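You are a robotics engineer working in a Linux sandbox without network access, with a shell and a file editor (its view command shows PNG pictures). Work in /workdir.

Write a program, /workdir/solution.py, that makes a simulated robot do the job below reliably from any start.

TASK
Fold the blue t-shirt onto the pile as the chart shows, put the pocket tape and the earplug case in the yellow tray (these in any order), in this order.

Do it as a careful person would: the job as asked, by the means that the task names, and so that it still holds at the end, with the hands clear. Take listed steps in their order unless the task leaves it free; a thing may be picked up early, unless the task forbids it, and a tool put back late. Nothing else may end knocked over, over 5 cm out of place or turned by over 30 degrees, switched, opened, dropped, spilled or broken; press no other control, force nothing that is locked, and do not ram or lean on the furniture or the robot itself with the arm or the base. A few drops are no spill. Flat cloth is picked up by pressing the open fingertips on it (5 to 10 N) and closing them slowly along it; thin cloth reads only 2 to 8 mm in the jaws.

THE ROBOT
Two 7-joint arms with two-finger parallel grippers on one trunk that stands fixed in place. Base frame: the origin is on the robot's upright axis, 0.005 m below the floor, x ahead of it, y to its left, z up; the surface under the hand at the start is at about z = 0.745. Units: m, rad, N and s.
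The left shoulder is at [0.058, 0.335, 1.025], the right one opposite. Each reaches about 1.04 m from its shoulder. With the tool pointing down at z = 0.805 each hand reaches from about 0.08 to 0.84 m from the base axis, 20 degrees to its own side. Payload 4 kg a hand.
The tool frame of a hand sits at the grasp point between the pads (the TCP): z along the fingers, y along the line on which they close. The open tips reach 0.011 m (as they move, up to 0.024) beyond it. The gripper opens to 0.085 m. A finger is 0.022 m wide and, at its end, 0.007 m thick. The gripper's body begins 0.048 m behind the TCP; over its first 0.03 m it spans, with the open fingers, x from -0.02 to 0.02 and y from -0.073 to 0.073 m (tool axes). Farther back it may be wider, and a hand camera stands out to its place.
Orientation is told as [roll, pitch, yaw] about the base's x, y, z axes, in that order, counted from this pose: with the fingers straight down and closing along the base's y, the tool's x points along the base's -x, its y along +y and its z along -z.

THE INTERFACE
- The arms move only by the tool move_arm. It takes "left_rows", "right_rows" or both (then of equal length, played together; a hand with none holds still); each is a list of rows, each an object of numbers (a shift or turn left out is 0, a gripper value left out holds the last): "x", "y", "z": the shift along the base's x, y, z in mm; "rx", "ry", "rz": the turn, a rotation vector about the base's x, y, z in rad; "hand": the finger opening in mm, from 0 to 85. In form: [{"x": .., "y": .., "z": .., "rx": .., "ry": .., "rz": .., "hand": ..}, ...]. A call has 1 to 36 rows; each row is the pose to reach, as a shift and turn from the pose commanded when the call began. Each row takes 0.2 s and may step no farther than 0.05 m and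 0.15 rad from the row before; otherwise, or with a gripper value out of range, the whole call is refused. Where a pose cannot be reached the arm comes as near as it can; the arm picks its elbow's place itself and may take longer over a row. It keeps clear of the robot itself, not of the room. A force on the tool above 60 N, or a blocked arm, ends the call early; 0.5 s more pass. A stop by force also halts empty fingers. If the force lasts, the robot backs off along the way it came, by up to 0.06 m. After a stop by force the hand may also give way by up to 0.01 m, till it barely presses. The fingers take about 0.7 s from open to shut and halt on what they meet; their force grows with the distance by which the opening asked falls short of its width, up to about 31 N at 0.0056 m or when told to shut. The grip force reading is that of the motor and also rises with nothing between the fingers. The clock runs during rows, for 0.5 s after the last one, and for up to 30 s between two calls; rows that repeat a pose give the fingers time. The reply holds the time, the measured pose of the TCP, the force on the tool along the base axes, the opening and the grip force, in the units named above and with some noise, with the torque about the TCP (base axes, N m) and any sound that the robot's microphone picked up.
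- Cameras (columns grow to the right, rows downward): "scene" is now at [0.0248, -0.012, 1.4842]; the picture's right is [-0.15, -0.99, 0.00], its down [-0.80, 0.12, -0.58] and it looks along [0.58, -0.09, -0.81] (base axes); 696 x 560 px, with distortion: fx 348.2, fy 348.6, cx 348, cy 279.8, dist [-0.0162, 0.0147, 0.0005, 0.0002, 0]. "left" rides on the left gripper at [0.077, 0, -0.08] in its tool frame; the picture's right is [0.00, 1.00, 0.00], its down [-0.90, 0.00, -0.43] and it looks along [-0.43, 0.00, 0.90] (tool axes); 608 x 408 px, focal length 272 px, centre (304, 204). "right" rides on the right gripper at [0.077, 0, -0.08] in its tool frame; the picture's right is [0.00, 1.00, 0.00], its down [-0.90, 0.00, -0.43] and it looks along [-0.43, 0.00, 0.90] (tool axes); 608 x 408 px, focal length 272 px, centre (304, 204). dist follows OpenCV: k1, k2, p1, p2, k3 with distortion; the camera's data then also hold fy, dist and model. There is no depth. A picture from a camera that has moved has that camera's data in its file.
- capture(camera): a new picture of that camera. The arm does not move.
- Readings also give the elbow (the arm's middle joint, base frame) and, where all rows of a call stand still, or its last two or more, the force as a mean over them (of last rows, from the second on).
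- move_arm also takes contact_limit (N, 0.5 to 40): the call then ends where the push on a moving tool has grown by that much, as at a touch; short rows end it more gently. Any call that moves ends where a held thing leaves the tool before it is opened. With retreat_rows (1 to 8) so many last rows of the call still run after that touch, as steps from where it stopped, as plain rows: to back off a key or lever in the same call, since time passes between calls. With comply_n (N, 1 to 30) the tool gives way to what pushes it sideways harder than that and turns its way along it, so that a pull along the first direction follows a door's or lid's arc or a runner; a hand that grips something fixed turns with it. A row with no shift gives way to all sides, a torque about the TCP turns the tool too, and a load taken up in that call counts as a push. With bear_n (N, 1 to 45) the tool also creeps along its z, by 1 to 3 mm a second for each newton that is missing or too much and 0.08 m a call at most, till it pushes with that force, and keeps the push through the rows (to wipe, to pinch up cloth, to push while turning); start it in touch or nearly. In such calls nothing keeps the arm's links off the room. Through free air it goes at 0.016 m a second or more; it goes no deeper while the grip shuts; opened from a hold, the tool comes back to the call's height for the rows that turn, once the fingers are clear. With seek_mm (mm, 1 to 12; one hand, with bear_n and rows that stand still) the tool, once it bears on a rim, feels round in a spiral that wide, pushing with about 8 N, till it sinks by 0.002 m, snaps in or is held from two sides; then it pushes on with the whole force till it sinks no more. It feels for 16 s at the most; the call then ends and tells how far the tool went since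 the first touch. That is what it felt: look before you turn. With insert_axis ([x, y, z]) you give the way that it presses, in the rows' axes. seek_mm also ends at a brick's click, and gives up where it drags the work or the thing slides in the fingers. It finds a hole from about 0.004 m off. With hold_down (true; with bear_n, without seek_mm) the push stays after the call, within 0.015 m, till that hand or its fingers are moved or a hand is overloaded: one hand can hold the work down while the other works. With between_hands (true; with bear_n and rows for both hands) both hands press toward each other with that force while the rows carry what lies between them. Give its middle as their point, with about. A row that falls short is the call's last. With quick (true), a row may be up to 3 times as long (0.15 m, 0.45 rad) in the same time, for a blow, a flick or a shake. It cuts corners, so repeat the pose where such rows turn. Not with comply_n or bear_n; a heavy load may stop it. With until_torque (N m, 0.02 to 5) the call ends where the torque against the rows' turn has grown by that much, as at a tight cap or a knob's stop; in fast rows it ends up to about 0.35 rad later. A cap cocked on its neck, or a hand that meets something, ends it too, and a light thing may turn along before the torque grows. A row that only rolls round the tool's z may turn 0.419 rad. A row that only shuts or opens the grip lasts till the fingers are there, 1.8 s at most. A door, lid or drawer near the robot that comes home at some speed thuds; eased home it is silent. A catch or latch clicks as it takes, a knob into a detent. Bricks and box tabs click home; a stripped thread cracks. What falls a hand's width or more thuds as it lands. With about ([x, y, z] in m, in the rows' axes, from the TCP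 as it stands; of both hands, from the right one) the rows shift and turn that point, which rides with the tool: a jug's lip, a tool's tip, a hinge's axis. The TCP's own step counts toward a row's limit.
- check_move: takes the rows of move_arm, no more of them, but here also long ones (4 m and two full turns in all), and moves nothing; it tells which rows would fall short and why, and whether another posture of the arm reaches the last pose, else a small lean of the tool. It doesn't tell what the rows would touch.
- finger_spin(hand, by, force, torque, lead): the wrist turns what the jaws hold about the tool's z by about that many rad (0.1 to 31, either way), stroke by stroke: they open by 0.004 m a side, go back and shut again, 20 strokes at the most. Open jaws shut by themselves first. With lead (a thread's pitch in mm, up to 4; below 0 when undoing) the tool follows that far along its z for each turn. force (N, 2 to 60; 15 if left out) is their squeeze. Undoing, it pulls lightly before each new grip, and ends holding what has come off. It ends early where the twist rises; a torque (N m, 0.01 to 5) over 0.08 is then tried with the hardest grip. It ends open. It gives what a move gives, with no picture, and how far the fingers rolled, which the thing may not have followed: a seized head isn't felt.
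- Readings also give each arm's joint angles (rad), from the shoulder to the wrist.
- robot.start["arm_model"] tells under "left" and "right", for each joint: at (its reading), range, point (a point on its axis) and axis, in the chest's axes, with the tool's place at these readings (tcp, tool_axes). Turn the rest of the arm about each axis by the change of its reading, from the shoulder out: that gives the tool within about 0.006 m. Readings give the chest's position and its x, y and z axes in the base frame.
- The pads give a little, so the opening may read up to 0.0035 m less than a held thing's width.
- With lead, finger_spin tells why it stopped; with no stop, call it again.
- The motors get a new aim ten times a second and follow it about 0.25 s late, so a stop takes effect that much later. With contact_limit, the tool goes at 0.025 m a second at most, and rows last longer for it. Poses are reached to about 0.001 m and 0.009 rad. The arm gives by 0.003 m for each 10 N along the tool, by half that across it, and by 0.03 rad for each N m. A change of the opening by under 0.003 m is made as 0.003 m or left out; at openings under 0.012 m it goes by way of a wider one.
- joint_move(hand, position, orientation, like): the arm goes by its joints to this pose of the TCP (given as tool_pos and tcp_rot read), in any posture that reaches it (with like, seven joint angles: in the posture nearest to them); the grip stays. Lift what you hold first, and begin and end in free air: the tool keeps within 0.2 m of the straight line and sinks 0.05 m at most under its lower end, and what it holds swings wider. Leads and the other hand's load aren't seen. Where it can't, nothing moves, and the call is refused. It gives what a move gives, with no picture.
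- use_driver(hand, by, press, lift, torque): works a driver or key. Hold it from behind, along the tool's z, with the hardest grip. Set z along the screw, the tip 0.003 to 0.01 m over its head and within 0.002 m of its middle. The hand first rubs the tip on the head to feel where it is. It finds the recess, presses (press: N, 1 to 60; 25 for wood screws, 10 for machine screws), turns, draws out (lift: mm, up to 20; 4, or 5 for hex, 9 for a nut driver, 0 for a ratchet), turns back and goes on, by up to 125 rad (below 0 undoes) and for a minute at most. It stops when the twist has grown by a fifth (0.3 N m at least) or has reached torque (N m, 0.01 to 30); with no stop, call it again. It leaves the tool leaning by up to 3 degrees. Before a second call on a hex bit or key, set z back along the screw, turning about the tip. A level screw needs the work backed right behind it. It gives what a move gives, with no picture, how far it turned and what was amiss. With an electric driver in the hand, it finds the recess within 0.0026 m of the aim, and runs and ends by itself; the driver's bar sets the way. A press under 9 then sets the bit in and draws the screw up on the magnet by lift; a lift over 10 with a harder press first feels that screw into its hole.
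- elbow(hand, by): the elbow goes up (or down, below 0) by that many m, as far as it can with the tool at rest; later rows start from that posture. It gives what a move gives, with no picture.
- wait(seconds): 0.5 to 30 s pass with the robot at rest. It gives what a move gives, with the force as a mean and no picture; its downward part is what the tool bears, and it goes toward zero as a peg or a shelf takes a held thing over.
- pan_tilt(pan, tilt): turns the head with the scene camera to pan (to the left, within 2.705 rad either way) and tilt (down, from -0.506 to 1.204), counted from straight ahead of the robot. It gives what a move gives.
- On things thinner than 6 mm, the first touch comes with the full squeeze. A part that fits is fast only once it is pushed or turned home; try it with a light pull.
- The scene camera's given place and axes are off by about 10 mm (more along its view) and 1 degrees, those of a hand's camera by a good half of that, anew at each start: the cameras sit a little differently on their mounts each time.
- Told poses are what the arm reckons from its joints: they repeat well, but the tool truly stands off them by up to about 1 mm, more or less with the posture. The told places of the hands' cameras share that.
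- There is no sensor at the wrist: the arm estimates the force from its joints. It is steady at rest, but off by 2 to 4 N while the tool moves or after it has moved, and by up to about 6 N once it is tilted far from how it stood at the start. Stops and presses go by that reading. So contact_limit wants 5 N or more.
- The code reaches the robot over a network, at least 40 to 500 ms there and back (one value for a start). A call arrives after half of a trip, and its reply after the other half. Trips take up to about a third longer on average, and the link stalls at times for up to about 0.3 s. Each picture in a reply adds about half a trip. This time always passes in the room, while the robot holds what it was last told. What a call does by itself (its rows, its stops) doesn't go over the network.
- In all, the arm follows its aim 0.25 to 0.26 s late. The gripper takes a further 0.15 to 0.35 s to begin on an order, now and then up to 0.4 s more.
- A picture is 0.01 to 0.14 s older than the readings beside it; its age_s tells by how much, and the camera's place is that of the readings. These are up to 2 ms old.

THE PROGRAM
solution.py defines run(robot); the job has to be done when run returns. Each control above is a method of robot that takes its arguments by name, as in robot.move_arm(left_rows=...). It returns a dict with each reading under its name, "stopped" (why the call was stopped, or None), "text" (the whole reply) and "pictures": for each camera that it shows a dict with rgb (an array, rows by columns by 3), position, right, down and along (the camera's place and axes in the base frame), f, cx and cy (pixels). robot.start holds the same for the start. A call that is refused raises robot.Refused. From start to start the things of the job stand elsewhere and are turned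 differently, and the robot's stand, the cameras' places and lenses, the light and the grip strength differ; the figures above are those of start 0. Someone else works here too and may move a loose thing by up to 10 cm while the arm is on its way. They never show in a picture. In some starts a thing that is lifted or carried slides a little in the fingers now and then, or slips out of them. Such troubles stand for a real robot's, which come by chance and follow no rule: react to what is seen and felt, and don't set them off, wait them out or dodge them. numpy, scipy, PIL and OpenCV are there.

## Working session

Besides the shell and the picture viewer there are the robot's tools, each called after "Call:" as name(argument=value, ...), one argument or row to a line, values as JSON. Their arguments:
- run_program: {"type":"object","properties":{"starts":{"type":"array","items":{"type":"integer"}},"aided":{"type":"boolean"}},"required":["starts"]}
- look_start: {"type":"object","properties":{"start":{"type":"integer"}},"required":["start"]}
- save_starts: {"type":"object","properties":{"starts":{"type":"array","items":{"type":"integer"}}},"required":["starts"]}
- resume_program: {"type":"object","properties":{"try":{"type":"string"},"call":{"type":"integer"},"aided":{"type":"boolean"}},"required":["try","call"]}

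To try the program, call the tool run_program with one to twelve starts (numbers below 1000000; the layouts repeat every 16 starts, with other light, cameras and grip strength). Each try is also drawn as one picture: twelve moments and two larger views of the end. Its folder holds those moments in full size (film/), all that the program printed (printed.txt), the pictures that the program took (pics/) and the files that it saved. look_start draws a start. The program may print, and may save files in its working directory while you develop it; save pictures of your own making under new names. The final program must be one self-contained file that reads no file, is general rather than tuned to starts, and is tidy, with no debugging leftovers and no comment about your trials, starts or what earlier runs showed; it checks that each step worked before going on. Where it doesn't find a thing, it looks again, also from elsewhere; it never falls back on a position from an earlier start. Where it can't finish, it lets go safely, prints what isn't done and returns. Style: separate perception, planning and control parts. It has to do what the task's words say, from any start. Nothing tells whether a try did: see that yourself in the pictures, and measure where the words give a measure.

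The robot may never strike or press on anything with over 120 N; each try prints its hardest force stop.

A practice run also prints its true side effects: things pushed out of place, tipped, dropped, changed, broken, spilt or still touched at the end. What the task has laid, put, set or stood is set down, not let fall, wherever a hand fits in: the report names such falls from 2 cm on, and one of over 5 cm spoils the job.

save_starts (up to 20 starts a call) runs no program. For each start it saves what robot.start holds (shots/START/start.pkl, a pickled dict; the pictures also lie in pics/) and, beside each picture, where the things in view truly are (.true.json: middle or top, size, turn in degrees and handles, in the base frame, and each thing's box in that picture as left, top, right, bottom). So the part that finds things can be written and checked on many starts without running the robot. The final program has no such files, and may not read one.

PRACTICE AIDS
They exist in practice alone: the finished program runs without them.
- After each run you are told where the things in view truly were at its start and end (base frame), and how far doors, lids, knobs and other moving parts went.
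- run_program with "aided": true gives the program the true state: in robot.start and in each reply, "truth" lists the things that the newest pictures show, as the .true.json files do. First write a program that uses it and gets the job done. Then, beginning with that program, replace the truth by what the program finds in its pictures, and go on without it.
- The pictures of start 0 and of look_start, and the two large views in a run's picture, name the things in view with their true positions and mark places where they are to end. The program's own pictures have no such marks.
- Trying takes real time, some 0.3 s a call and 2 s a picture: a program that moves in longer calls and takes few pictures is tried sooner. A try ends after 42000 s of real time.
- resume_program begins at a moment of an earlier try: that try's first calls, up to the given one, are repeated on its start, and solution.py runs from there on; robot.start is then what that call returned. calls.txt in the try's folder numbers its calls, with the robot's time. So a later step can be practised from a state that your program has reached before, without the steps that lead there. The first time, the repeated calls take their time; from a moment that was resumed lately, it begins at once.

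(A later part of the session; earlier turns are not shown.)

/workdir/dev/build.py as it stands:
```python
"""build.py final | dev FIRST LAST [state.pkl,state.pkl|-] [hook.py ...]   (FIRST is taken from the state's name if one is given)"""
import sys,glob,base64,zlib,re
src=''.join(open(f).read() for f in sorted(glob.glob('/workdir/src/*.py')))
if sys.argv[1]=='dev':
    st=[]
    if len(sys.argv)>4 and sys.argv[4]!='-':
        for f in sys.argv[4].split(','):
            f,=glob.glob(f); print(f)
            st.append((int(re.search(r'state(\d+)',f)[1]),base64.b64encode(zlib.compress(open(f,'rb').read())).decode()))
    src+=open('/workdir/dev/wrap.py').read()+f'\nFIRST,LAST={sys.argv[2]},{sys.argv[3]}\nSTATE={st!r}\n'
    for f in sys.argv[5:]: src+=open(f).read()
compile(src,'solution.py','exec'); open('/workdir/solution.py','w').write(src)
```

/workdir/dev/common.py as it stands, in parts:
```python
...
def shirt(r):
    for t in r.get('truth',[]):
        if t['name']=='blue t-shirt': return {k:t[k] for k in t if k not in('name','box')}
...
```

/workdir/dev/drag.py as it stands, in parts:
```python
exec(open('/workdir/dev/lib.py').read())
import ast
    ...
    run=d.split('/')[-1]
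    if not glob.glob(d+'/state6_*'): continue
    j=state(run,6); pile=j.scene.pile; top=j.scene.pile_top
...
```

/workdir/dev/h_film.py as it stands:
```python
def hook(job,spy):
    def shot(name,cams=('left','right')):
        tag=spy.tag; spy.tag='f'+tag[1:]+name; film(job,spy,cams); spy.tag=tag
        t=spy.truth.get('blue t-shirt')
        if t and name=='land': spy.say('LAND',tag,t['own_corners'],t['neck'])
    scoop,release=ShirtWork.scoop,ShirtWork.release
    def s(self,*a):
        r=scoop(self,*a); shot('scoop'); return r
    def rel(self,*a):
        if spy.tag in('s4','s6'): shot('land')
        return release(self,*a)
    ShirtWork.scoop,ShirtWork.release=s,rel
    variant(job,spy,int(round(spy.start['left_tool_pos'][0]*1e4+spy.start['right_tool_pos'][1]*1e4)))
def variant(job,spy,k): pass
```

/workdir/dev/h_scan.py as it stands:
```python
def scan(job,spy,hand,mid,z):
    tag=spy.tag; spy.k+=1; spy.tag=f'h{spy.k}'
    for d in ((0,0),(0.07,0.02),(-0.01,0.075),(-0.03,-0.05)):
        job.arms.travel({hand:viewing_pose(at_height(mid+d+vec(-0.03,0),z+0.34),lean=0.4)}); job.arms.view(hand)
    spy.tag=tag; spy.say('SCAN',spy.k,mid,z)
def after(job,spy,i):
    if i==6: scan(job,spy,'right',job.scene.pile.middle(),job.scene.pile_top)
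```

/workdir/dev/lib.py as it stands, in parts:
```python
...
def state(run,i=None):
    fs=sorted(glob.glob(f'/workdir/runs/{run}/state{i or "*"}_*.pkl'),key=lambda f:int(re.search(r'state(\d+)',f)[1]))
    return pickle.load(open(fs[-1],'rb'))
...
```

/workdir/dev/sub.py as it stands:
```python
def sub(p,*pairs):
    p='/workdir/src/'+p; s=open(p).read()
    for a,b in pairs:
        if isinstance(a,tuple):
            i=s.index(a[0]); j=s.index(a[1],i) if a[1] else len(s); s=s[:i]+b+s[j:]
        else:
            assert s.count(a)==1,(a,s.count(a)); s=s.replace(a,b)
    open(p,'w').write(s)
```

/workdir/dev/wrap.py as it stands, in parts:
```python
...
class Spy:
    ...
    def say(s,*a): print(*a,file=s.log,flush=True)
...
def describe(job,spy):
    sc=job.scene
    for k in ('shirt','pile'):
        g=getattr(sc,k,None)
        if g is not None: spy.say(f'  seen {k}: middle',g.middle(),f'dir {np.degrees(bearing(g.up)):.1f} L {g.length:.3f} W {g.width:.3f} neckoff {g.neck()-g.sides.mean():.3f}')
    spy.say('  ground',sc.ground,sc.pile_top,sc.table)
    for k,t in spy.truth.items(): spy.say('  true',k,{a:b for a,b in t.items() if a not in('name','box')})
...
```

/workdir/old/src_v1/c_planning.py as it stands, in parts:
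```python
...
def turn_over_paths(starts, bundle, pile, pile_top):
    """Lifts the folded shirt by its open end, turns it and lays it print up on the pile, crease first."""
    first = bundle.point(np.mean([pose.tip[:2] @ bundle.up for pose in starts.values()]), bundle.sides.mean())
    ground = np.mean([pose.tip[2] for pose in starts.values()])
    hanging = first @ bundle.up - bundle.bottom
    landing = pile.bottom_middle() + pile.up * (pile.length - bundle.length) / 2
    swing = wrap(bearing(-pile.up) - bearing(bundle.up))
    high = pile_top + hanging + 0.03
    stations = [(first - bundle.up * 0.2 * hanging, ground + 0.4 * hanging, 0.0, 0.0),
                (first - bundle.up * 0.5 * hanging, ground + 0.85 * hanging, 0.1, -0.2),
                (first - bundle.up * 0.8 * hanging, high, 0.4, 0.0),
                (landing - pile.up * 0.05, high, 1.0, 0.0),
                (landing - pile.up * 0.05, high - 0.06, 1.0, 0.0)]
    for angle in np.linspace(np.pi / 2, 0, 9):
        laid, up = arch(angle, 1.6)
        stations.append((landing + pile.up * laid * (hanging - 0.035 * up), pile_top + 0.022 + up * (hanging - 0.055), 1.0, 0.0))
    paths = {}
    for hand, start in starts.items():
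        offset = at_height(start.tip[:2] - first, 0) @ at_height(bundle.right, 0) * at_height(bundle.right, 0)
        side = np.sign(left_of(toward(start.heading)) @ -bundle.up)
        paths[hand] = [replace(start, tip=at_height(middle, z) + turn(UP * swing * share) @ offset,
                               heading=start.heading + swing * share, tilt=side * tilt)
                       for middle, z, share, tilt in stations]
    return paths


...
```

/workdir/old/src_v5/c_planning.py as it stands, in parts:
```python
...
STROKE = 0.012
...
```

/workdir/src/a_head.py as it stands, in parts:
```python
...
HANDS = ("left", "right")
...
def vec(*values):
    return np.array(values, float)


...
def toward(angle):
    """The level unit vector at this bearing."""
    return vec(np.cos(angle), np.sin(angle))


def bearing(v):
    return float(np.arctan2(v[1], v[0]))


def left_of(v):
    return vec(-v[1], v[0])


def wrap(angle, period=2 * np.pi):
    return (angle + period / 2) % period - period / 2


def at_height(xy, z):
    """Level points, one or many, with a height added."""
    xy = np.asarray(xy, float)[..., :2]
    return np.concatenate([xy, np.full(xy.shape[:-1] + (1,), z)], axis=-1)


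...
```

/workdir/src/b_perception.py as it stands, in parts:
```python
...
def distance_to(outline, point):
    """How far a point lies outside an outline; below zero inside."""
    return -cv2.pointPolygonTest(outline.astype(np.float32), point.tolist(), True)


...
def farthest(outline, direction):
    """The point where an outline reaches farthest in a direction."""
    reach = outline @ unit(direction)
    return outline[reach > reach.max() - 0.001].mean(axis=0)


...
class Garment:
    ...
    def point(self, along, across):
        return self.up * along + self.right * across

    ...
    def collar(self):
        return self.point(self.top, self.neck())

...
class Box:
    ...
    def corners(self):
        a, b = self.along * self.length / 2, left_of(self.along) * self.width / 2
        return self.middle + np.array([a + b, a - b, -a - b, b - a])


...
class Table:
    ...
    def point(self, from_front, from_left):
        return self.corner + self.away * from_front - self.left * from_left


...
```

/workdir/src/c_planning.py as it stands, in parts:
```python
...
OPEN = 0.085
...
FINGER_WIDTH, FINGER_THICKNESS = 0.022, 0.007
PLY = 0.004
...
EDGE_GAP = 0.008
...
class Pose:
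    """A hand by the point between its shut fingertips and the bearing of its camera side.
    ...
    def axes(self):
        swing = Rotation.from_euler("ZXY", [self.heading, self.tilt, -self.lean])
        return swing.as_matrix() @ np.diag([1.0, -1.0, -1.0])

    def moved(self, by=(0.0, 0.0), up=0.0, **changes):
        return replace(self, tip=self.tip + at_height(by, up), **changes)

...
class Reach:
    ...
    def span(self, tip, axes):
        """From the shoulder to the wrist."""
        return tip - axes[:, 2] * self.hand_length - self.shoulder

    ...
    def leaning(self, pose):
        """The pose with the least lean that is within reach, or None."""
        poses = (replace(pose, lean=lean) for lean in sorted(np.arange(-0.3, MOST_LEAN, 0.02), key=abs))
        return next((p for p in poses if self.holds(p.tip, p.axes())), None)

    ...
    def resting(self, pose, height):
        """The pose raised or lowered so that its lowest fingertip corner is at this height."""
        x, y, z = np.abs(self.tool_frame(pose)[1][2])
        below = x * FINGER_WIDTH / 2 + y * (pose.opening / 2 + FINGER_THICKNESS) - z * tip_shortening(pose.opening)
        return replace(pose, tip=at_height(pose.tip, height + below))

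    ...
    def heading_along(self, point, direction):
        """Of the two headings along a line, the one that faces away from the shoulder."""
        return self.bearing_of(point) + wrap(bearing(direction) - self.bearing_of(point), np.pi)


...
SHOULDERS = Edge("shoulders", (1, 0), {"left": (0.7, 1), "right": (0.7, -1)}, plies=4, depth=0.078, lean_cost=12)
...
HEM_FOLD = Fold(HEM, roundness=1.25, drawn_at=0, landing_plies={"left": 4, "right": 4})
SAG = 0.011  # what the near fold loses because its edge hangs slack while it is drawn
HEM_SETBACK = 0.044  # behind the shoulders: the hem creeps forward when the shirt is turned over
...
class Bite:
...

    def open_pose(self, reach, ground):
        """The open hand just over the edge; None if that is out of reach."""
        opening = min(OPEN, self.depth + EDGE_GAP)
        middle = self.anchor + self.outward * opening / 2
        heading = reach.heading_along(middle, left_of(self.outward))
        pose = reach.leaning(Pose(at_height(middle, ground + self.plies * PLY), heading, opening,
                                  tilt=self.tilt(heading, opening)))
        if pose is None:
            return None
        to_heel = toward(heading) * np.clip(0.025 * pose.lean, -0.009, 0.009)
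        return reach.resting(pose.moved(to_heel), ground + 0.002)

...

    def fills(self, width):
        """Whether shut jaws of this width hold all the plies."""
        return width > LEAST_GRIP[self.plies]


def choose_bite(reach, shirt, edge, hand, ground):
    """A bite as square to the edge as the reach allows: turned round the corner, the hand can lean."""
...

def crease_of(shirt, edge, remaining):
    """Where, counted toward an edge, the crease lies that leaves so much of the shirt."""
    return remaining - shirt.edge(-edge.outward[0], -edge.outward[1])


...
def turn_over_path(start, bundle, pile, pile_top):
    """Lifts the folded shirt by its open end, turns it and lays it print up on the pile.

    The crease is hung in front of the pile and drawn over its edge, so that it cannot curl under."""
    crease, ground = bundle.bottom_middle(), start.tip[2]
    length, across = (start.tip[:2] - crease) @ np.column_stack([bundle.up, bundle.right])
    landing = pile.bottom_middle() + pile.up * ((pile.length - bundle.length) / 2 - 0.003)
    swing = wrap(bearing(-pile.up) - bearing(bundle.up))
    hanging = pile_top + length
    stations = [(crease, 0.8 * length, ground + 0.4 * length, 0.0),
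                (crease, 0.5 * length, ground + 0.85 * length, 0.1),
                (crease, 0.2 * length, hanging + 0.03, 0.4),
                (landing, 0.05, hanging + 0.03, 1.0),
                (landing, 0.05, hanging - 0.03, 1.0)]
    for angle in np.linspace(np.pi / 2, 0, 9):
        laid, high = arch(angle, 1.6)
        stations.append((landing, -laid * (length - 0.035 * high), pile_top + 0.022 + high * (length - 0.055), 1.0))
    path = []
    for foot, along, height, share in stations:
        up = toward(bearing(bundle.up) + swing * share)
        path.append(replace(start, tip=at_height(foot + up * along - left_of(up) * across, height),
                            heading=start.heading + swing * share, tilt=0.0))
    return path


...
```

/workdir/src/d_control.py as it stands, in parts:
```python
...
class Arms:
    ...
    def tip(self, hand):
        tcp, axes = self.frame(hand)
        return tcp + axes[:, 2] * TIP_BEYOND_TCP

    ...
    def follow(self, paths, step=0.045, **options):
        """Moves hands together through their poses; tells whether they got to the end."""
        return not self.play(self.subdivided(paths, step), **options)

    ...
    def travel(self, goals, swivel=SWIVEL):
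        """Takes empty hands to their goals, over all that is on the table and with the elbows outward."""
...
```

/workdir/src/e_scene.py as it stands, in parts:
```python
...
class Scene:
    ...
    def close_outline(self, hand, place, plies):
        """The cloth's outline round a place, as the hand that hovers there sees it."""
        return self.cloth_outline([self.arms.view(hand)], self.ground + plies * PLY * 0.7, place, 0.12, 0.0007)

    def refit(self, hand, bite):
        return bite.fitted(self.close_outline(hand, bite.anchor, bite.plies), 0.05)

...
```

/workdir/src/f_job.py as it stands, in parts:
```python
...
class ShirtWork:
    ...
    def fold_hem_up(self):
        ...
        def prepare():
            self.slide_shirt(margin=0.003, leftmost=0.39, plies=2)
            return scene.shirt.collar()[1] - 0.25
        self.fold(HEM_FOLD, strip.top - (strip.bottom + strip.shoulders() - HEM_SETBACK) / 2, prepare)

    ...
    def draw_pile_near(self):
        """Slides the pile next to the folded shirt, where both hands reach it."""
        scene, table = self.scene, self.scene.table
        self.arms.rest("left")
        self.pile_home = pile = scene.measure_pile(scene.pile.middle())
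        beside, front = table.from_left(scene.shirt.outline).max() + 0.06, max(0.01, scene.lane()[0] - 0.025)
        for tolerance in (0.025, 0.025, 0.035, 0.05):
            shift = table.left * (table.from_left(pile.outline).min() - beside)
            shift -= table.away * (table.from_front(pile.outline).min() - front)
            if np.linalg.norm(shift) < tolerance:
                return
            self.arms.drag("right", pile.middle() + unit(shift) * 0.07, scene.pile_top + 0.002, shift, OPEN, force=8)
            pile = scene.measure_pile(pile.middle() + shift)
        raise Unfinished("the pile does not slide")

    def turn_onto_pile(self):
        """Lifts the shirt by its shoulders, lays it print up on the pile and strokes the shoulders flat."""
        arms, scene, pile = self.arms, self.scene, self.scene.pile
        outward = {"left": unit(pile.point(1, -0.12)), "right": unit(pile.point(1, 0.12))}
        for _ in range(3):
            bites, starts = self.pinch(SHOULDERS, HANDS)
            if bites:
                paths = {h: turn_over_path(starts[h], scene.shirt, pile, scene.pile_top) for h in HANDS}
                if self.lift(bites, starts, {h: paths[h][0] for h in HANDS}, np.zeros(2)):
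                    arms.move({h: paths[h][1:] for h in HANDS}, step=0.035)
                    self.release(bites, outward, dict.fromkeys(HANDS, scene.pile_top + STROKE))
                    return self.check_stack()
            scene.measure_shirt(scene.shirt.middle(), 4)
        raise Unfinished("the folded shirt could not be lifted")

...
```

View /tmp/a.png

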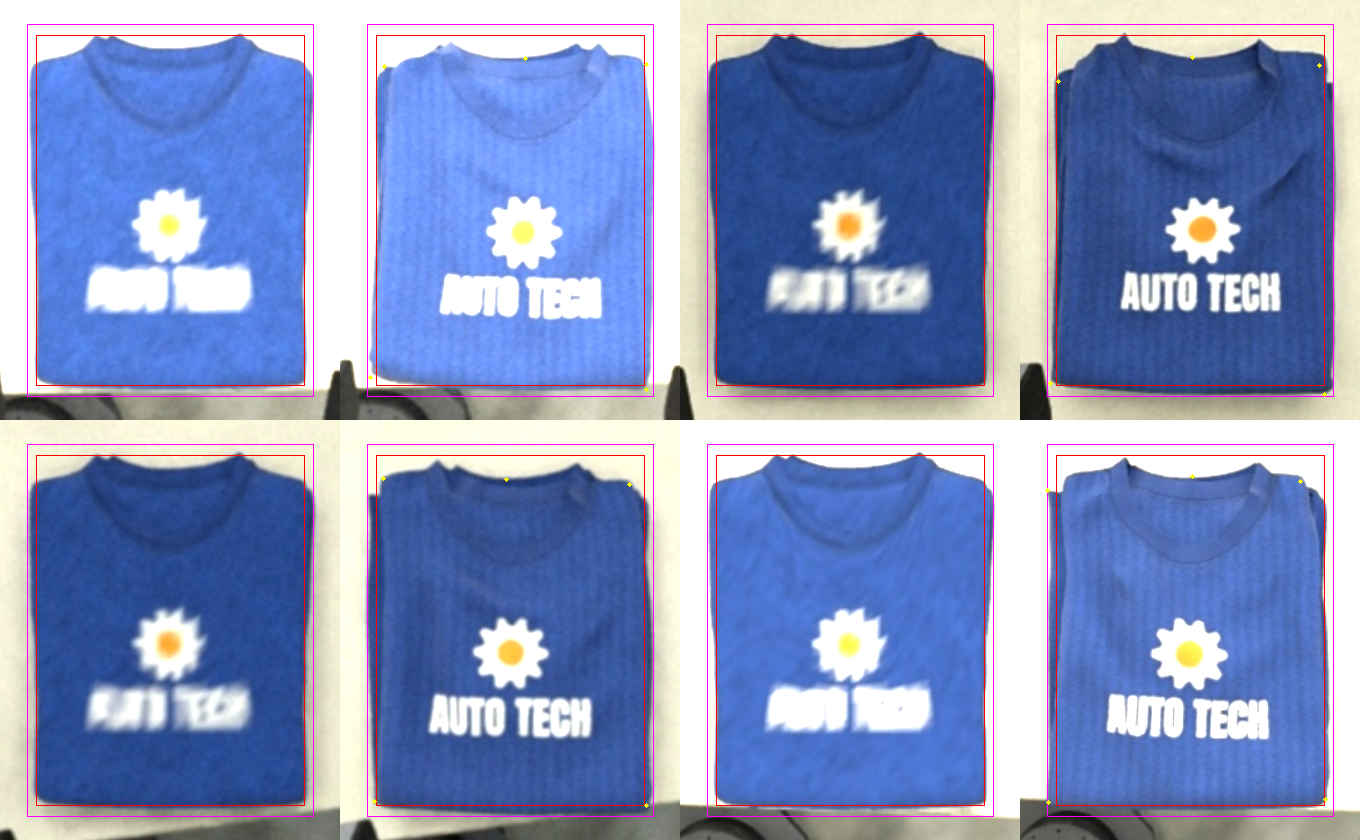

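```bash
cd /workdir && cat > /tmp/e.py <<'E'
exec(open('/workdir/dev/sub.py').read())
sub('c_planning.py',(('    def open_pose(self','    def fills'),'''    def run_in(self):
        """How far the outer finger has to slide under the edge before the inner one is over its place."""
        return max(0.0, self.depth + EDGE_GAP - OPEN)

    def open_pose(self, reach, ground):
        """The open hand just over the edge, the inner finger raised for a run-in; None if that is out of reach."""
        opening = min(OPEN, self.depth + EDGE_GAP)
        middle = self.anchor + self.outward * (opening / 2 + self.run_in())
        heading = reach.heading_along(middle, left_of(self.outward))
        tilt = self.tilt(heading, opening) * (2.5 if self.run_in() else 1)
        pose = reach.leaning(Pose(at_height(middle, ground + self.plies * PLY), heading, opening, tilt=tilt))
        if pose is None:
            return None
        to_heel = toward(heading) * np.clip(0.025 * pose.lean, -0.009, 0.009)
        return reach.resting(pose.moved(to_heel), ground + 0.002)

    def closing_path(self, start):
        """Shuts the hand slowly; the inner finger stays where it stands and the outer one on the table."""
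        path = []
        if self.run_in():
            path = [start.moved(-self.outward * self.run_in() * share) for share in (1 / 3, 2 / 3, 1)]
            tilt = self.tilt(start.heading, OPEN)
            start = path[-1].moved(up=-abs(start.tilt - tilt) * (OPEN / 2 + FINGER_THICKNESS), tilt=tilt)
            path += [start] * 2
        gaps = [*np.arange(start.opening, 0.012, -0.006)[1:], 0.0, 0.0]
        return path + [start.moved(-self.outward * (start.opening - max(gap, self.plies * PLY)) / 2, opening=gap,
                                   tilt=self.tilt(start.heading, gap)) for gap in gaps]

'''),('SAG = 0.011','SAG = 0.009'),('pile.up * ((pile.length - bundle.length) / 2 - 0.003)','pile.up * (pile.length - bundle.length) / 2'))
sub('e_scene.py',('self.close_outline(hand, bite.anchor, bite.plies)','self.close_outline(hand, (bite.anchor + bite.corner) / 2, bite.plies)'))
sub('f_job.py',('scene.pile_top + STROKE','scene.pile_top + 5 * PLY'))
E
python3 /tmp/e.py; cat > dev/h_x.py <<'E'
def variant(job,spy,k):
    global HEM_SETBACK,SHOULDERS
    HEM_SETBACK,depth=((0.062,0.084),(0.072,0.097))[k%2]; SHOULDERS=replace(SHOULDERS,depth=depth); spy.say('VARIANT',HEM_SETBACK,depth)
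def after(job,spy,i):
    if i==6:
        sc,a=job.scene,job.arms; pile=sc.pile
        scan(job,spy,'right',pile.middle(),sc.pile_top); describe(job,spy)
        spy.say('TOP1',round((spy.truth['blue t-shirt']['top_z']-sc.pile_top)*1e3))
        path=[]
        for al,ac in ((0.04,0),(0,-0.05),(0,0.05),(-0.05,0.06),(-0.05,-0.06),(-0.15,-0.07),(-0.15,0.07)):
            p=a.reach['right'].resting(Pose(at_height(pile.middle()+pile.point(al,ac),sc.pile_top),bearing(pile.up)),sc.pile_top+0.014)
            path+=[p.moved(up=0.04),p,p.moved(up=0.04)]
        a.travel({'right':path[0]}); a.follow({'right':path},step=0.012)
        scan(job,spy,'right',pile.middle(),sc.pile_top)
        spy.say('TOP2',round((spy.truth['blue t-shirt']['top_z']-sc.pile_top)*1e3))
E
cat > /tmp/t.py <<'E'
exec(open('/workdir/dev/lib.py').read())
for d in sorted(glob.glob('/workdir/runs/02[45]*')):
    run=d.split('/')[-1]; out=[]
    if not glob.glob(d+f'/state6_*'): continue
    j=state(run,6); sh=j.scene.shirt; e=replace(SHOULDERS,depth=0.097)
    for h in HANDS:
        r=j.arms.reach[h]; a=choose_bite(r,sh,e,h,j.scene.ground); p=a.open_pose(r,j.scene.ground)
        out.append((round(np.degrees(wrap(bearing(a.outward)-bearing(sh.up)))),round(float(p.lean),2),round(float(p.tilt),2),round(float(r.longest-np.linalg.norm(r.span(p.tip,p.axes()))),3),p.tip.round(3).tolist()))
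    print(run,out,[round(float(distance_to(b.corners(),a.anchor*0+vec(*out[0][4][:2])+sh.up*0.05)),3) for b in j.scene.boxes.values()])
E
python3 /tmp/t.py; python3 dev/build.py dev 0 7 - dev/h_film.py dev/h_scan.py dev/h_x.py
```

```text
024_start50 [(0, 0.0, -0.27, 0.205, [0.578, 0.212, 0.75]), (0, 0.0, -0.27, 0.033, [0.366, 0.196, 0.75])] [0.145, 0.147, 0.087]
024_start51 [(0, 0.0, -0.27, 0.192, [0.589, 0.207, 0.748]), (0, 0.0, -0.27, 0.031, [0.364, 0.198, 0.748])] [0.161, 0.098, 0.068]
024_start52 [(0, 0.0, -0.27, 0.163, [0.622, 0.217, 0.742]), (0, 0.0, -0.27, 0.007, [0.411, 0.203, 0.742])] [0.158, 0.166, 0.105]
024_start53 [(0, 0.0, -0.27, 0.163, [0.616, 0.211, 0.741]), (0, 0.0, -0.27, 0.007, [0.402, 0.204, 0.741])] [0.146, 0.072, 0.053]
024_start54 [(0, 0.0, -0.27, 0.189, [0.589, 0.21, 0.745]), (0, 0.0, -0.27, 0.016, [0.375, 0.207, 0.745])] [0.18, 0.174, 0.128]
024_start56 [(0, 0.0, -0.27, 0.077, [0.688, 0.184, 0.743]), (25, 0.08, -0.27, -0.0, [0.48, 0.211, 0.744])] [0.109, 0.078, 0.033]
024_start57 [(0, 0.0, -0.27, 0.186, [0.596, 0.21, 0.733]), (0, 0.0, -0.27, 0.015, [0.39, 0.203, 0.733])] [0.152, 0.162, 0.104]
024_start59 [(0, 0.0, -0.27, 0.13, [0.645, 0.209, 0.745]), (10, 0.04, -0.27, 0.001, [0.434, 0.21, 0.745])] [0.145, 0.061, 0.05]
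024_start60 [(0, 0.0, -0.27, 0.134, [0.638, 0.204, 0.752]), (10, 0.04, -0.27, 0.002, [0.432, 0.208, 0.752])] [0.157, 0.084, 0.062]
024_start62 [(0, 0.0, -0.27, 0.12, [0.654, 0.211, 0.752]), (15, 0.04, -0.27, 0.002, [0.447, 0.208, 0.752])] [0.146, 0.096, 0.066]
024_start63 [(0, 0.0, -0.27, 0.18, [0.601, 0.215, 0.734]), (0, 0.0, -0.27, 0.011, [0.396, 0.204, 0.734])] [0.14, 0.093, 0.049]
025_start48 [(0, 0.0, -0.27, 0.14, [0.635, 0.2, 0.748]), (5, 0.02, -0.27, 0.002, [0.427, 0.203, 0.748])] [0.139, 0.145, 0.084]
025_start49 [(0, 0.0, -0.27, 0.095, [0.669, 0.197, 0.746]), (20, 0.12, -0.27, -0.001, [0.466, 0.22, 0.747])] [0.133, 0.084, 0.05]
025_start51 [(0, 0.0, -0.27, 0.151, [0.625, 0.2, 0.748]), (0, 0.02, -0.27, 0.003, [0.411, 0.205, 0.748])] [0.122, 0.078, 0.029]
025_start52 [(0, 0.0, -0.27, 0.157, [0.622, 0.204, 0.742]), (0, 0.0, -0.27, 0.004, [0.412, 0.203, 0.742])] [0.161, 0.178, 0.116]
025_start53 [(0, 0.0, -0.27, 0.15, [0.626, 0.201, 0.741]), (0, 0.02, -0.27, 0.003, [0.414, 0.204, 0.742])] [0.134, 0.069, 0.041]
025_start55 [(0, 0.0, -0.27, 0.116, [0.651, 0.201, 0.75]), (15, 0.08, -0.27, 0.001, [0.45, 0.211, 0.751])] [0.138, 0.085, 0.053]
025_start56 [(0, 0.0, -0.27, 0.094, [0.675, 0.191, 0.744]), (20, 0.06, -0.27, 0.002, [0.46, 0.21, 0.744])] [0.123, 0.074, 0.041]
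025_start58 [(0, 0.0, -0.27, 0.171, [0.608, 0.208, 0.743]), (0, 0.0, -0.27, 0.012, [0.404, 0.197, 0.743])] [0.177, 0.151, 0.113]
025_start59 [(0, 0.0, -0.27, 0.129, [0.643, 0.202, 0.745]), (10, 0.04, -0.27, 0.004, [0.429, 0.207, 0.746])] [0.145, 0.064, 0.05]
025_start60 [(0, 0.0, -0.27, 0.13, [0.642, 0.202, 0.752]), (10, 0.02, -0.27, 0.003, [0.432, 0.202, 0.752])] [0.15, 0.084, 0.062]
025_start61 [(0, 0.0, -0.27, 0.154, [0.622, 0.211, 0.741]), (5, 0.02, -0.27, 0.004, [0.415, 0.208, 0.741])] [0.142, 0.125, 0.068]
025_start62 [(0, 0.0, -0.27, 0.12, [0.653, 0.204, 0.752]), (10, 0.06, -0.27, 0.001, [0.45, 0.205, 0.753])] [0.147, 0.104, 0.07]
```

```bash
cd /workdir && cat > /tmp/e.py <<'E'
exec(open('/workdir/dev/sub.py').read())
sub('f_job.py',('            return scene.shirt.collar()[1] - 0.25\n','            return way_into_reach(self.arms.reach["right"], scene.shirt)\n'),
 ('.outline).max() + 0.06, max','.outline).max() + 0.045, max'))
sub('c_planning.py',('def crease_of(','''def way_into_reach(reach, shirt):
    """How far the shirt has to go to the right for the right hand to take it by the near shoulder."""
    ahead, aside = farthest(shirt.outline, shirt.point(*SHOULDERS.corners["right"])) - reach.shoulder[:2]
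    return aside - np.sqrt(max(0.0, 0.64 ** 2 - ahead ** 2))


def crease_of('''))
E
python3 /tmp/e.py; sed -i 's/((0.062,0.084),(0.072,0.097))\[k%2\]/((0.057,0.0769),(0.066,0.092),(0.072,0.103))[k%3]/' dev/h_x.py; python3 dev/build.py dev 0 7 - dev/h_film.py dev/h_scan.py dev/h_x.py; for d in runs/02[345]_*; do python3 - $d <<'E'
import sys,re,glob,json
d=sys.argv[1]
t=open(d+'/calls.txt').read() if glob.glob(d+'/calls.txt') else ''
E
done; ls runs/025_start48 | grep -v -E "^v[0-9]"; cat runs/025_start48/pics/000_left.json 2>/dev/null | head -5
```

```text
calls.txt
film
film.png
log.txt
pics
printed.txt
solution.py
state10_call278.pkl
state1_call30.pkl
state2_call64.pkl
state3_call84.pkl
state4_call115.pkl
state5_call147.pkl
state6_call159.pkl
state7_call204.pkl
state8_call226.pkl
state9_call277.pkl
{"position": [0.4067, 0.2457, 1.1174], "right": [-0.0016, 1.0, -0.0012], "down": [0.9027, 0.002, 0.4303], "along": [0.4303, -0.0004, -0.9027], "f": 271.9, "cx": 304.0, "cy": 204.0, "age_s": 0.014}
```

Call:
run_program(
  starts=[49,50,51,52,53,54,55,56,57,60,62,63],
  aided=true,
)

```text
start 49: the program ran to its end; ended at 509 s after 217 calls; force stops 0; side effects: ww tray was pushed out of place; ww pile was pushed out of place; picture: runs/026_start49/film.png
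truly, at the start (base frame, m): blue t-shirt middle [0.723, -0.247, 0.745], its own corners (two of the hem, then the upper outer ends) [[0.937, -0.636, 0.745], [0.442, -0.59, 0.745], [0.379, -0.033, 0.744], [1.1, -0.099, 0.744]], the middle of its top edge [0.751, 0.065, 0.745], 100% lying open; pocket tape middle [0.423, 0.203, 0.756], turned -82.0 degrees; yellow tray top [0.567, 0.193, 0.747], turned -95.0 degrees; earplug case middle [0.41, 0.288, 0.753], turned -131.0 degrees; yellow tray middle [0.567, 0.193, 0.758], turned -95.0 degrees
truly, at the end (base frame, m): blue t-shirt middle [0.48, -0.367, 0.793], its own corners (two of the hem, then the upper outer ends) [[0.628, -0.346, 0.798], [0.573, -0.458, 0.793], [0.543, -0.317, 0.802], [0.506, -0.442, 0.8]], the middle of its top edge [0.663, -0.398, 0.784], 28% lying open; pocket tape middle [0.747, 0.347, 0.756], turned 85.0 degrees; yellow tray top [0.894, 0.289, 0.747], turned -95.0 degrees; earplug case middle [0.743, 0.287, 0.753], turned -95.0 degrees; folded t-shirt middle [0.516, -0.38, 0.772], turned -102.0 degrees; folded t-shirt middle [0.53, -0.395, 0.752], turned -105.0 degrees
real 5351

start 50: the program ran to its end; ended at 439 s after 234 calls; force stops 0; side effects: ww pile was pushed out of place; ww tray was pushed out of place; picture: runs/026_start50/film.png
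truly, at the start (base frame, m): blue t-shirt middle [0.692, -0.173, 0.75], its own corners (two of the hem, then the upper outer ends) [[0.978, -0.513, 0.749], [0.483, -0.565, 0.749], [0.313, -0.03, 0.749], [1.033, 0.045, 0.749]], the middle of its top edge [0.659, 0.138, 0.749], 100% lying open; pocket tape middle [0.325, 0.132, 0.761], turned -55.0 degrees; yellow tray top [0.454, 0.229, 0.752], turned -84.0 degrees; earplug case middle [0.308, 0.324, 0.758], turned -105.0 degrees; yellow tray middle [0.454, 0.229, 0.763], turned -84.0 degrees
truly, at the end (base frame, m): blue t-shirt middle [0.484, -0.298, 0.797], its own corners (two of the hem, then the upper outer ends) [[0.611, -0.236, 0.801], [0.611, -0.369, 0.8], [0.507, -0.219, 0.801], [0.538, -0.357, 0.807]], the middle of its top edge [0.667, -0.271, 0.799], 28% lying open; pocket tape middle [0.629, 0.368, 0.761], turned -84.0 degrees; yellow tray top [0.775, 0.4, 0.752], turned -84.0 degrees; earplug case middle [0.622, 0.428, 0.758], turned -84.0 degrees; folded t-shirt middle [0.523, -0.294, 0.777], turned -82.0 degrees; folded t-shirt middle [0.537, -0.297, 0.757], turned -84.0 degrees
real 4594

start 51: the program ran to its end; ended at 397 s after 212 calls; force stops 0; side effects: ww tray was pushed out of place; ww pile was pushed out of place; picture: runs/026_start51/film.png
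truly, at the start (base frame, m): blue t-shirt middle [0.739, -0.257, 0.748], its own corners (two of the hem, then the upper outer ends) [[0.997, -0.617, 0.747], [0.5, -0.63, 0.747], [0.372, -0.084, 0.747], [1.096, -0.065, 0.747]], the middle of its top edge [0.731, 0.056, 0.747], 100% lying open; pocket tape middle [0.382, 0.165, 0.759], turned -97.0 degrees; yellow tray top [0.533, 0.163, 0.75], turned -89.0 degrees; earplug case middle [0.39, 0.321, 0.756], turned 120.0 degrees; yellow tray middle [0.533, 0.163, 0.761], turned -89.0 degrees
truly, at the end (base frame, m): blue t-shirt middle [0.512, -0.32, 0.796], its own corners (two of the hem, then the upper outer ends) [[0.649, -0.248, 0.801], [0.636, -0.406, 0.795], [0.535, -0.252, 0.808], [0.564, -0.372, 0.791]], the middle of its top edge [0.692, -0.296, 0.786], 28% lying open; pocket tape middle [0.675, 0.282, 0.759], turned -88.0 degrees; yellow tray top [0.822, 0.301, 0.75], turned -89.0 degrees; earplug case middle [0.674, 0.343, 0.756], turned 92.0 degrees; folded t-shirt middle [0.533, -0.319, 0.775], turned -82.0 degrees; folded t-shirt middle [0.55, -0.319, 0.755], turned -85.0 degrees
real 4793

start 52: the program ran to its end; ended at 397 s after 215 calls; force stops 0; side effects: ww pile was pushed out of place; ww tray was pushed out of place; picture: runs/026_start52/film.png
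truly, at the start (base frame, m): blue t-shirt middle [0.759, -0.153, 0.741], its own corners (two of the hem, then the upper outer ends) [[1.018, -0.513, 0.741], [0.521, -0.527, 0.741], [0.392, 0.019, 0.741], [1.116, 0.04, 0.741]], the middle of its top edge [0.75, 0.16, 0.741], 100% lying open; pocket tape middle [0.455, 0.119, 0.752], turned -89.0 degrees; yellow tray top [0.552, 0.266, 0.743], turned -88.0 degrees; earplug case middle [0.497, 0.417, 0.749], turned -22.0 degrees; yellow tray middle [0.552, 0.266, 0.754], turned -88.0 degrees
truly, at the end (base frame, m): blue t-shirt middle [0.527, -0.308, 0.789], its own corners (two of the hem, then the upper outer ends) [[0.675, -0.237, 0.788], [0.63, -0.413, 0.791], [0.556, -0.239, 0.8], [0.555, -0.367, 0.788]], the middle of its top edge [0.707, -0.316, 0.78], 29% lying open; pocket tape middle [0.683, 0.391, 0.752], turned 92.0 degrees; yellow tray top [0.83, 0.407, 0.743], turned -88.0 degrees; earplug case middle [0.681, 0.448, 0.749], turned 92.0 degrees; folded t-shirt middle [0.546, -0.303, 0.769], turned -89.0 degrees; folded t-shirt middle [0.564, -0.312, 0.748], turned -91.0 degrees
real 4751

start 53: the program ran to its end; ended at 545 s after 223 calls; force stops 0; side effects: ww tray was pushed out of place; ww pile was pushed out of place; picture: runs/026_start53/film.png
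truly, at the start (base frame, m): blue t-shirt middle [0.683, -0.281, 0.741], its own corners (two of the hem, then the upper outer ends) [[0.932, -0.647, 0.74], [0.435, -0.649, 0.74], [0.32, -0.1, 0.74], [1.044, -0.097, 0.74]], the middle of its top edge [0.682, 0.032, 0.74], 100% lying open; pocket tape middle [0.359, 0.125, 0.752], turned -89.0 degrees; yellow tray top [0.486, 0.143, 0.743], turned -90.0 degrees; earplug case middle [0.395, 0.287, 0.749], turned -93.0 degrees; yellow tray middle [0.486, 0.143, 0.754], turned -90.0 degrees
truly, at the end (base frame, m): blue t-shirt middle [0.5, -0.34, 0.79], its own corners (two of the hem, then the upper outer ends) [[0.616, -0.244, 0.794], [0.608, -0.447, 0.794], [0.54, -0.266, 0.803], [0.523, -0.385, 0.783]], the middle of its top edge [0.678, -0.292, 0.78], 29% lying open; pocket tape middle [0.69, 0.262, 0.752], turned -89.0 degrees; yellow tray top [0.838, 0.276, 0.743], turned -90.0 degrees; earplug case middle [0.69, 0.32, 0.749], turned -89.0 degrees; folded t-shirt middle [0.519, -0.333, 0.768], turned -81.0 degrees; folded t-shirt middle [0.535, -0.329, 0.748], turned -84.0 degrees
real 5416

start 54: the program ran to its end; ended at 477 s after 224 calls; force stops 0; side effects: ww tray was pushed out of place; ww pile was pushed out of place; picture: runs/026_start54/film.png
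truly, at the start (base frame, m): blue t-shirt middle [0.732, -0.153, 0.744], its own corners (two of the hem, then the upper outer ends) [[0.989, -0.514, 0.744], [0.492, -0.526, 0.744], [0.366, 0.021, 0.744], [1.09, 0.038, 0.744]], the middle of its top edge [0.725, 0.16, 0.744], 100% lying open; pocket tape middle [0.396, 0.403, 0.755], turned 95.0 degrees; yellow tray top [0.527, 0.267, 0.746], turned -89.0 degrees; earplug case middle [0.382, 0.235, 0.752], turned -47.0 degrees; yellow tray middle [0.527, 0.267, 0.757], turned -89.0 degrees
truly, at the end (base frame, m): blue t-shirt middle [0.492, -0.324, 0.793], its own corners (two of the hem, then the upper outer ends) [[0.637, -0.261, 0.79], [0.589, -0.4, 0.793], [0.519, -0.277, 0.791], [0.523, -0.383, 0.797]], the middle of its top edge [0.676, -0.321, 0.783], 28% lying open; pocket tape middle [0.674, 0.447, 0.755], turned 91.0 degrees; yellow tray top [0.823, 0.404, 0.746], turned -89.0 degrees; earplug case middle [0.676, 0.384, 0.752], turned 91.0 degrees; folded t-shirt middle [0.523, -0.314, 0.772], turned -88.0 degrees; folded t-shirt middle [0.54, -0.322, 0.751], turned -91.0 degrees
real 5174

start 55: the program ran to its end; ended at 412 s after 210 calls; force stops 0; side effects: ww pile was pushed out of place; ww tray was pushed out of place; picture: runs/026_start55/film.png
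truly, at the start (base frame, m): blue t-shirt middle [0.683, -0.25, 0.75], its own corners (two of the hem, then the upper outer ends) [[0.912, -0.63, 0.749], [0.415, -0.604, 0.749], [0.331, -0.049, 0.749], [1.054, -0.087, 0.749]], the middle of its top edge [0.699, 0.063, 0.749], 100% lying open; pocket tape middle [0.365, 0.161, 0.761], turned 124.0 degrees; yellow tray top [0.51, 0.185, 0.752], turned -93.0 degrees; earplug case middle [0.355, 0.285, 0.758], turned 135.0 degrees; yellow tray middle [0.51, 0.185, 0.763], turned -93.0 degrees
truly, at the end (base frame, m): blue t-shirt middle [0.489, -0.363, 0.797], its own corners (two of the hem, then the upper outer ends) [[0.629, -0.31, 0.798], [0.605, -0.429, 0.799], [0.51, -0.289, 0.803], [0.541, -0.429, 0.796]], the middle of its top edge [0.671, -0.348, 0.788], 28% lying open; pocket tape middle [0.729, 0.342, 0.761], turned -93.0 degrees; yellow tray top [0.874, 0.291, 0.752], turned -93.0 degrees; earplug case middle [0.725, 0.285, 0.758], turned 87.0 degrees; folded t-shirt middle [0.52, -0.362, 0.777], turned -86.0 degrees; folded t-shirt middle [0.536, -0.362, 0.757], turned -89.0 degrees
real 4401

start 56: the program ran to its end; ended at 455 s after 205 calls; force stops 0; side effects: ww pile was pushed out of place; ww tray was pushed out of place; picture: runs/026_start56/film.png
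truly, at the start (base frame, m): blue t-shirt middle [0.668, -0.274, 0.743], its own corners (two of the hem, then the upper outer ends) [[0.882, -0.663, 0.743], [0.387, -0.618, 0.743], [0.324, -0.06, 0.742], [1.045, -0.126, 0.742]], the middle of its top edge [0.696, 0.037, 0.743], 100% lying open; pocket tape middle [0.405, 0.045, 0.754], turned -56.0 degrees; yellow tray top [0.512, 0.166, 0.745], turned -95.0 degrees; earplug case middle [0.422, 0.3, 0.751], turned -6.0 degrees; yellow tray middle [0.512, 0.166, 0.756], turned -95.0 degrees
truly, at the end (base frame, m): blue t-shirt middle [0.479, -0.409, 0.791], its own corners (two of the hem, then the upper outer ends) [[0.62, -0.359, 0.788], [0.573, -0.52, 0.794], [0.505, -0.344, 0.803], [0.513, -0.473, 0.799]], the middle of its top edge [0.664, -0.421, 0.782], 28% lying open; pocket tape middle [0.744, 0.334, 0.754], turned 85.0 degrees; yellow tray top [0.887, 0.275, 0.745], turned -96.0 degrees; earplug case middle [0.738, 0.275, 0.751], turned 85.0 degrees; folded t-shirt middle [0.505, -0.4, 0.77], turned -90.0 degrees; folded t-shirt middle [0.521, -0.403, 0.75], turned -93.0 degrees
real 4632

start 57: the program ran to its end; ended at 527 s after 223 calls; force stops 0; side effects: ww tray was pushed out of place; ww pile was pushed out of place; picture: runs/026_start57/film.png
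truly, at the start (base frame, m): blue t-shirt middle [0.7, -0.165, 0.733], its own corners (two of the hem, then the upper outer ends) [[0.971, -0.517, 0.732], [0.474, -0.547, 0.732], [0.328, -0.005, 0.732], [1.051, 0.039, 0.732]], the middle of its top edge [0.682, 0.147, 0.732], 100% lying open; pocket tape middle [0.357, 0.099, 0.743], turned -52.0 degrees; yellow tray top [0.48, 0.247, 0.734], turned -87.0 degrees; earplug case middle [0.383, 0.372, 0.74], turned -9.0 degrees; yellow tray middle [0.48, 0.247, 0.745], turned -87.0 degrees
truly, at the end (base frame, m): blue t-shirt middle [0.5, -0.289, 0.781], its own corners (two of the hem, then the upper outer ends) [[0.638, -0.259, 0.79], [0.644, -0.344, 0.779], [0.543, -0.217, 0.784], [0.546, -0.366, 0.779]], the middle of its top edge [0.679, -0.288, 0.771], 28% lying open; pocket tape middle [0.654, 0.383, 0.743], turned 94.0 degrees; yellow tray top [0.804, 0.401, 0.734], turned -86.0 degrees; earplug case middle [0.651, 0.439, 0.74], turned 94.0 degrees; folded t-shirt middle [0.522, -0.295, 0.76], turned -92.0 degrees; folded t-shirt middle [0.538, -0.309, 0.74], turned -94.0 degrees
real 4756

start 60: the program ran to its end; ended at 413 s after 234 calls; force stops 0; side effects: ww pile was pushed out of place; ww tray was pushed out of place; picture: runs/026_start60/film.png
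truly, at the start (base frame, m): blue t-shirt middle [0.762, -0.294, 0.751], its own corners (two of the hem, then the upper outer ends) [[0.992, -0.673, 0.751], [0.495, -0.649, 0.751], [0.41, -0.094, 0.75], [1.133, -0.13, 0.75]], the middle of its top edge [0.778, 0.019, 0.751], 100% lying open; pocket tape middle [0.456, 0.038, 0.762], turned -86.0 degrees; yellow tray top [0.589, 0.14, 0.753], turned -93.0 degrees; earplug case middle [0.491, 0.26, 0.759], turned -162.0 degrees; yellow tray middle [0.589, 0.14, 0.764], turned -93.0 degrees
truly, at the end (base frame, m): blue t-shirt middle [0.525, -0.357, 0.799], its own corners (two of the hem, then the upper outer ends) [[0.667, -0.334, 0.806], [0.672, -0.403, 0.797], [0.557, -0.277, 0.802], [0.558, -0.436, 0.798]], the middle of its top edge [0.703, -0.349, 0.79], 27% lying open; pocket tape middle [0.731, 0.252, 0.762], turned -94.0 degrees; yellow tray top [0.881, 0.26, 0.753], turned -93.0 degrees; earplug case middle [0.734, 0.314, 0.759], turned -93.0 degrees; folded t-shirt middle [0.551, -0.367, 0.778], turned -87.0 degrees; folded t-shirt middle [0.568, -0.368, 0.758], turned -90.0 degrees
real 4763

start 62: the program ran to its end; ended at 392 s after 201 calls; force stops 0; side effects: ww tray was pushed out of place; ww pile was pushed out of place; picture: runs/026_start62/film.png
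truly, at the start (base frame, m): blue t-shirt middle [0.776, -0.238, 0.752], its own corners (two of the hem, then the upper outer ends) [[1.011, -0.614, 0.751], [0.513, -0.596, 0.751], [0.421, -0.042, 0.751], [1.144, -0.069, 0.751]], the middle of its top edge [0.787, 0.075, 0.751], 100% lying open; pocket tape middle [0.438, 0.088, 0.762], turned -77.0 degrees; yellow tray top [0.596, 0.194, 0.753], turned -92.0 degrees; earplug case middle [0.429, 0.166, 0.759], turned -120.0 degrees; yellow tray middle [0.596, 0.194, 0.764], turned -92.0 degrees
truly, at the end (base frame, m): blue t-shirt middle [0.526, -0.357, 0.8], its own corners (two of the hem, then the upper outer ends) [[0.664, -0.286, 0.797], [0.624, -0.457, 0.802], [0.563, -0.286, 0.813], [0.566, -0.43, 0.801]], the middle of its top edge [0.708, -0.361, 0.79], 28% lying open; pocket tape middle [0.734, 0.368, 0.762], turned 88.0 degrees; yellow tray top [0.884, 0.316, 0.753], turned -92.0 degrees; earplug case middle [0.733, 0.309, 0.759], turned 88.0 degrees; folded t-shirt middle [0.556, -0.355, 0.779], turned -89.0 degrees; folded t-shirt middle [0.572, -0.361, 0.759], turned -92.0 degrees
real 4522

start 63: the program ran to its end; ended at 433 s after 206 calls; force stops 0; side effects: ww tray was pushed out of place; ww pile was pushed out of place; picture: runs/026_start63/film.png
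truly, at the start (base frame, m): blue t-shirt middle [0.719, -0.238, 0.734], its own corners (two of the hem, then the upper outer ends) [[0.982, -0.596, 0.734], [0.485, -0.615, 0.734], [0.351, -0.07, 0.733], [1.074, -0.042, 0.733]], the middle of its top edge [0.707, 0.075, 0.733], 100% lying open; pocket tape middle [0.35, 0.121, 0.745], turned -78.0 degrees; yellow tray top [0.508, 0.179, 0.736], turned -88.0 degrees; earplug case middle [0.445, 0.286, 0.742], turned 16.0 degrees; yellow tray middle [0.508, 0.179, 0.747], turned -88.0 degrees
truly, at the end (base frame, m): blue t-shirt middle [0.512, -0.369, 0.783], its own corners (two of the hem, then the upper outer ends) [[0.622, -0.279, 0.777], [0.64, -0.371, 0.782], [0.518, -0.306, 0.795], [0.574, -0.419, 0.781]], the middle of its top edge [0.682, -0.29, 0.773], 28% lying open; pocket tape middle [0.668, 0.301, 0.745], turned -88.0 degrees; yellow tray top [0.818, 0.324, 0.736], turned -88.0 degrees; earplug case middle [0.666, 0.363, 0.742], turned 92.0 degrees; folded t-shirt middle [0.539, -0.343, 0.761], turned -69.0 degrees; folded t-shirt middle [0.554, -0.347, 0.741], turned -72.0 degrees
real 4694
```

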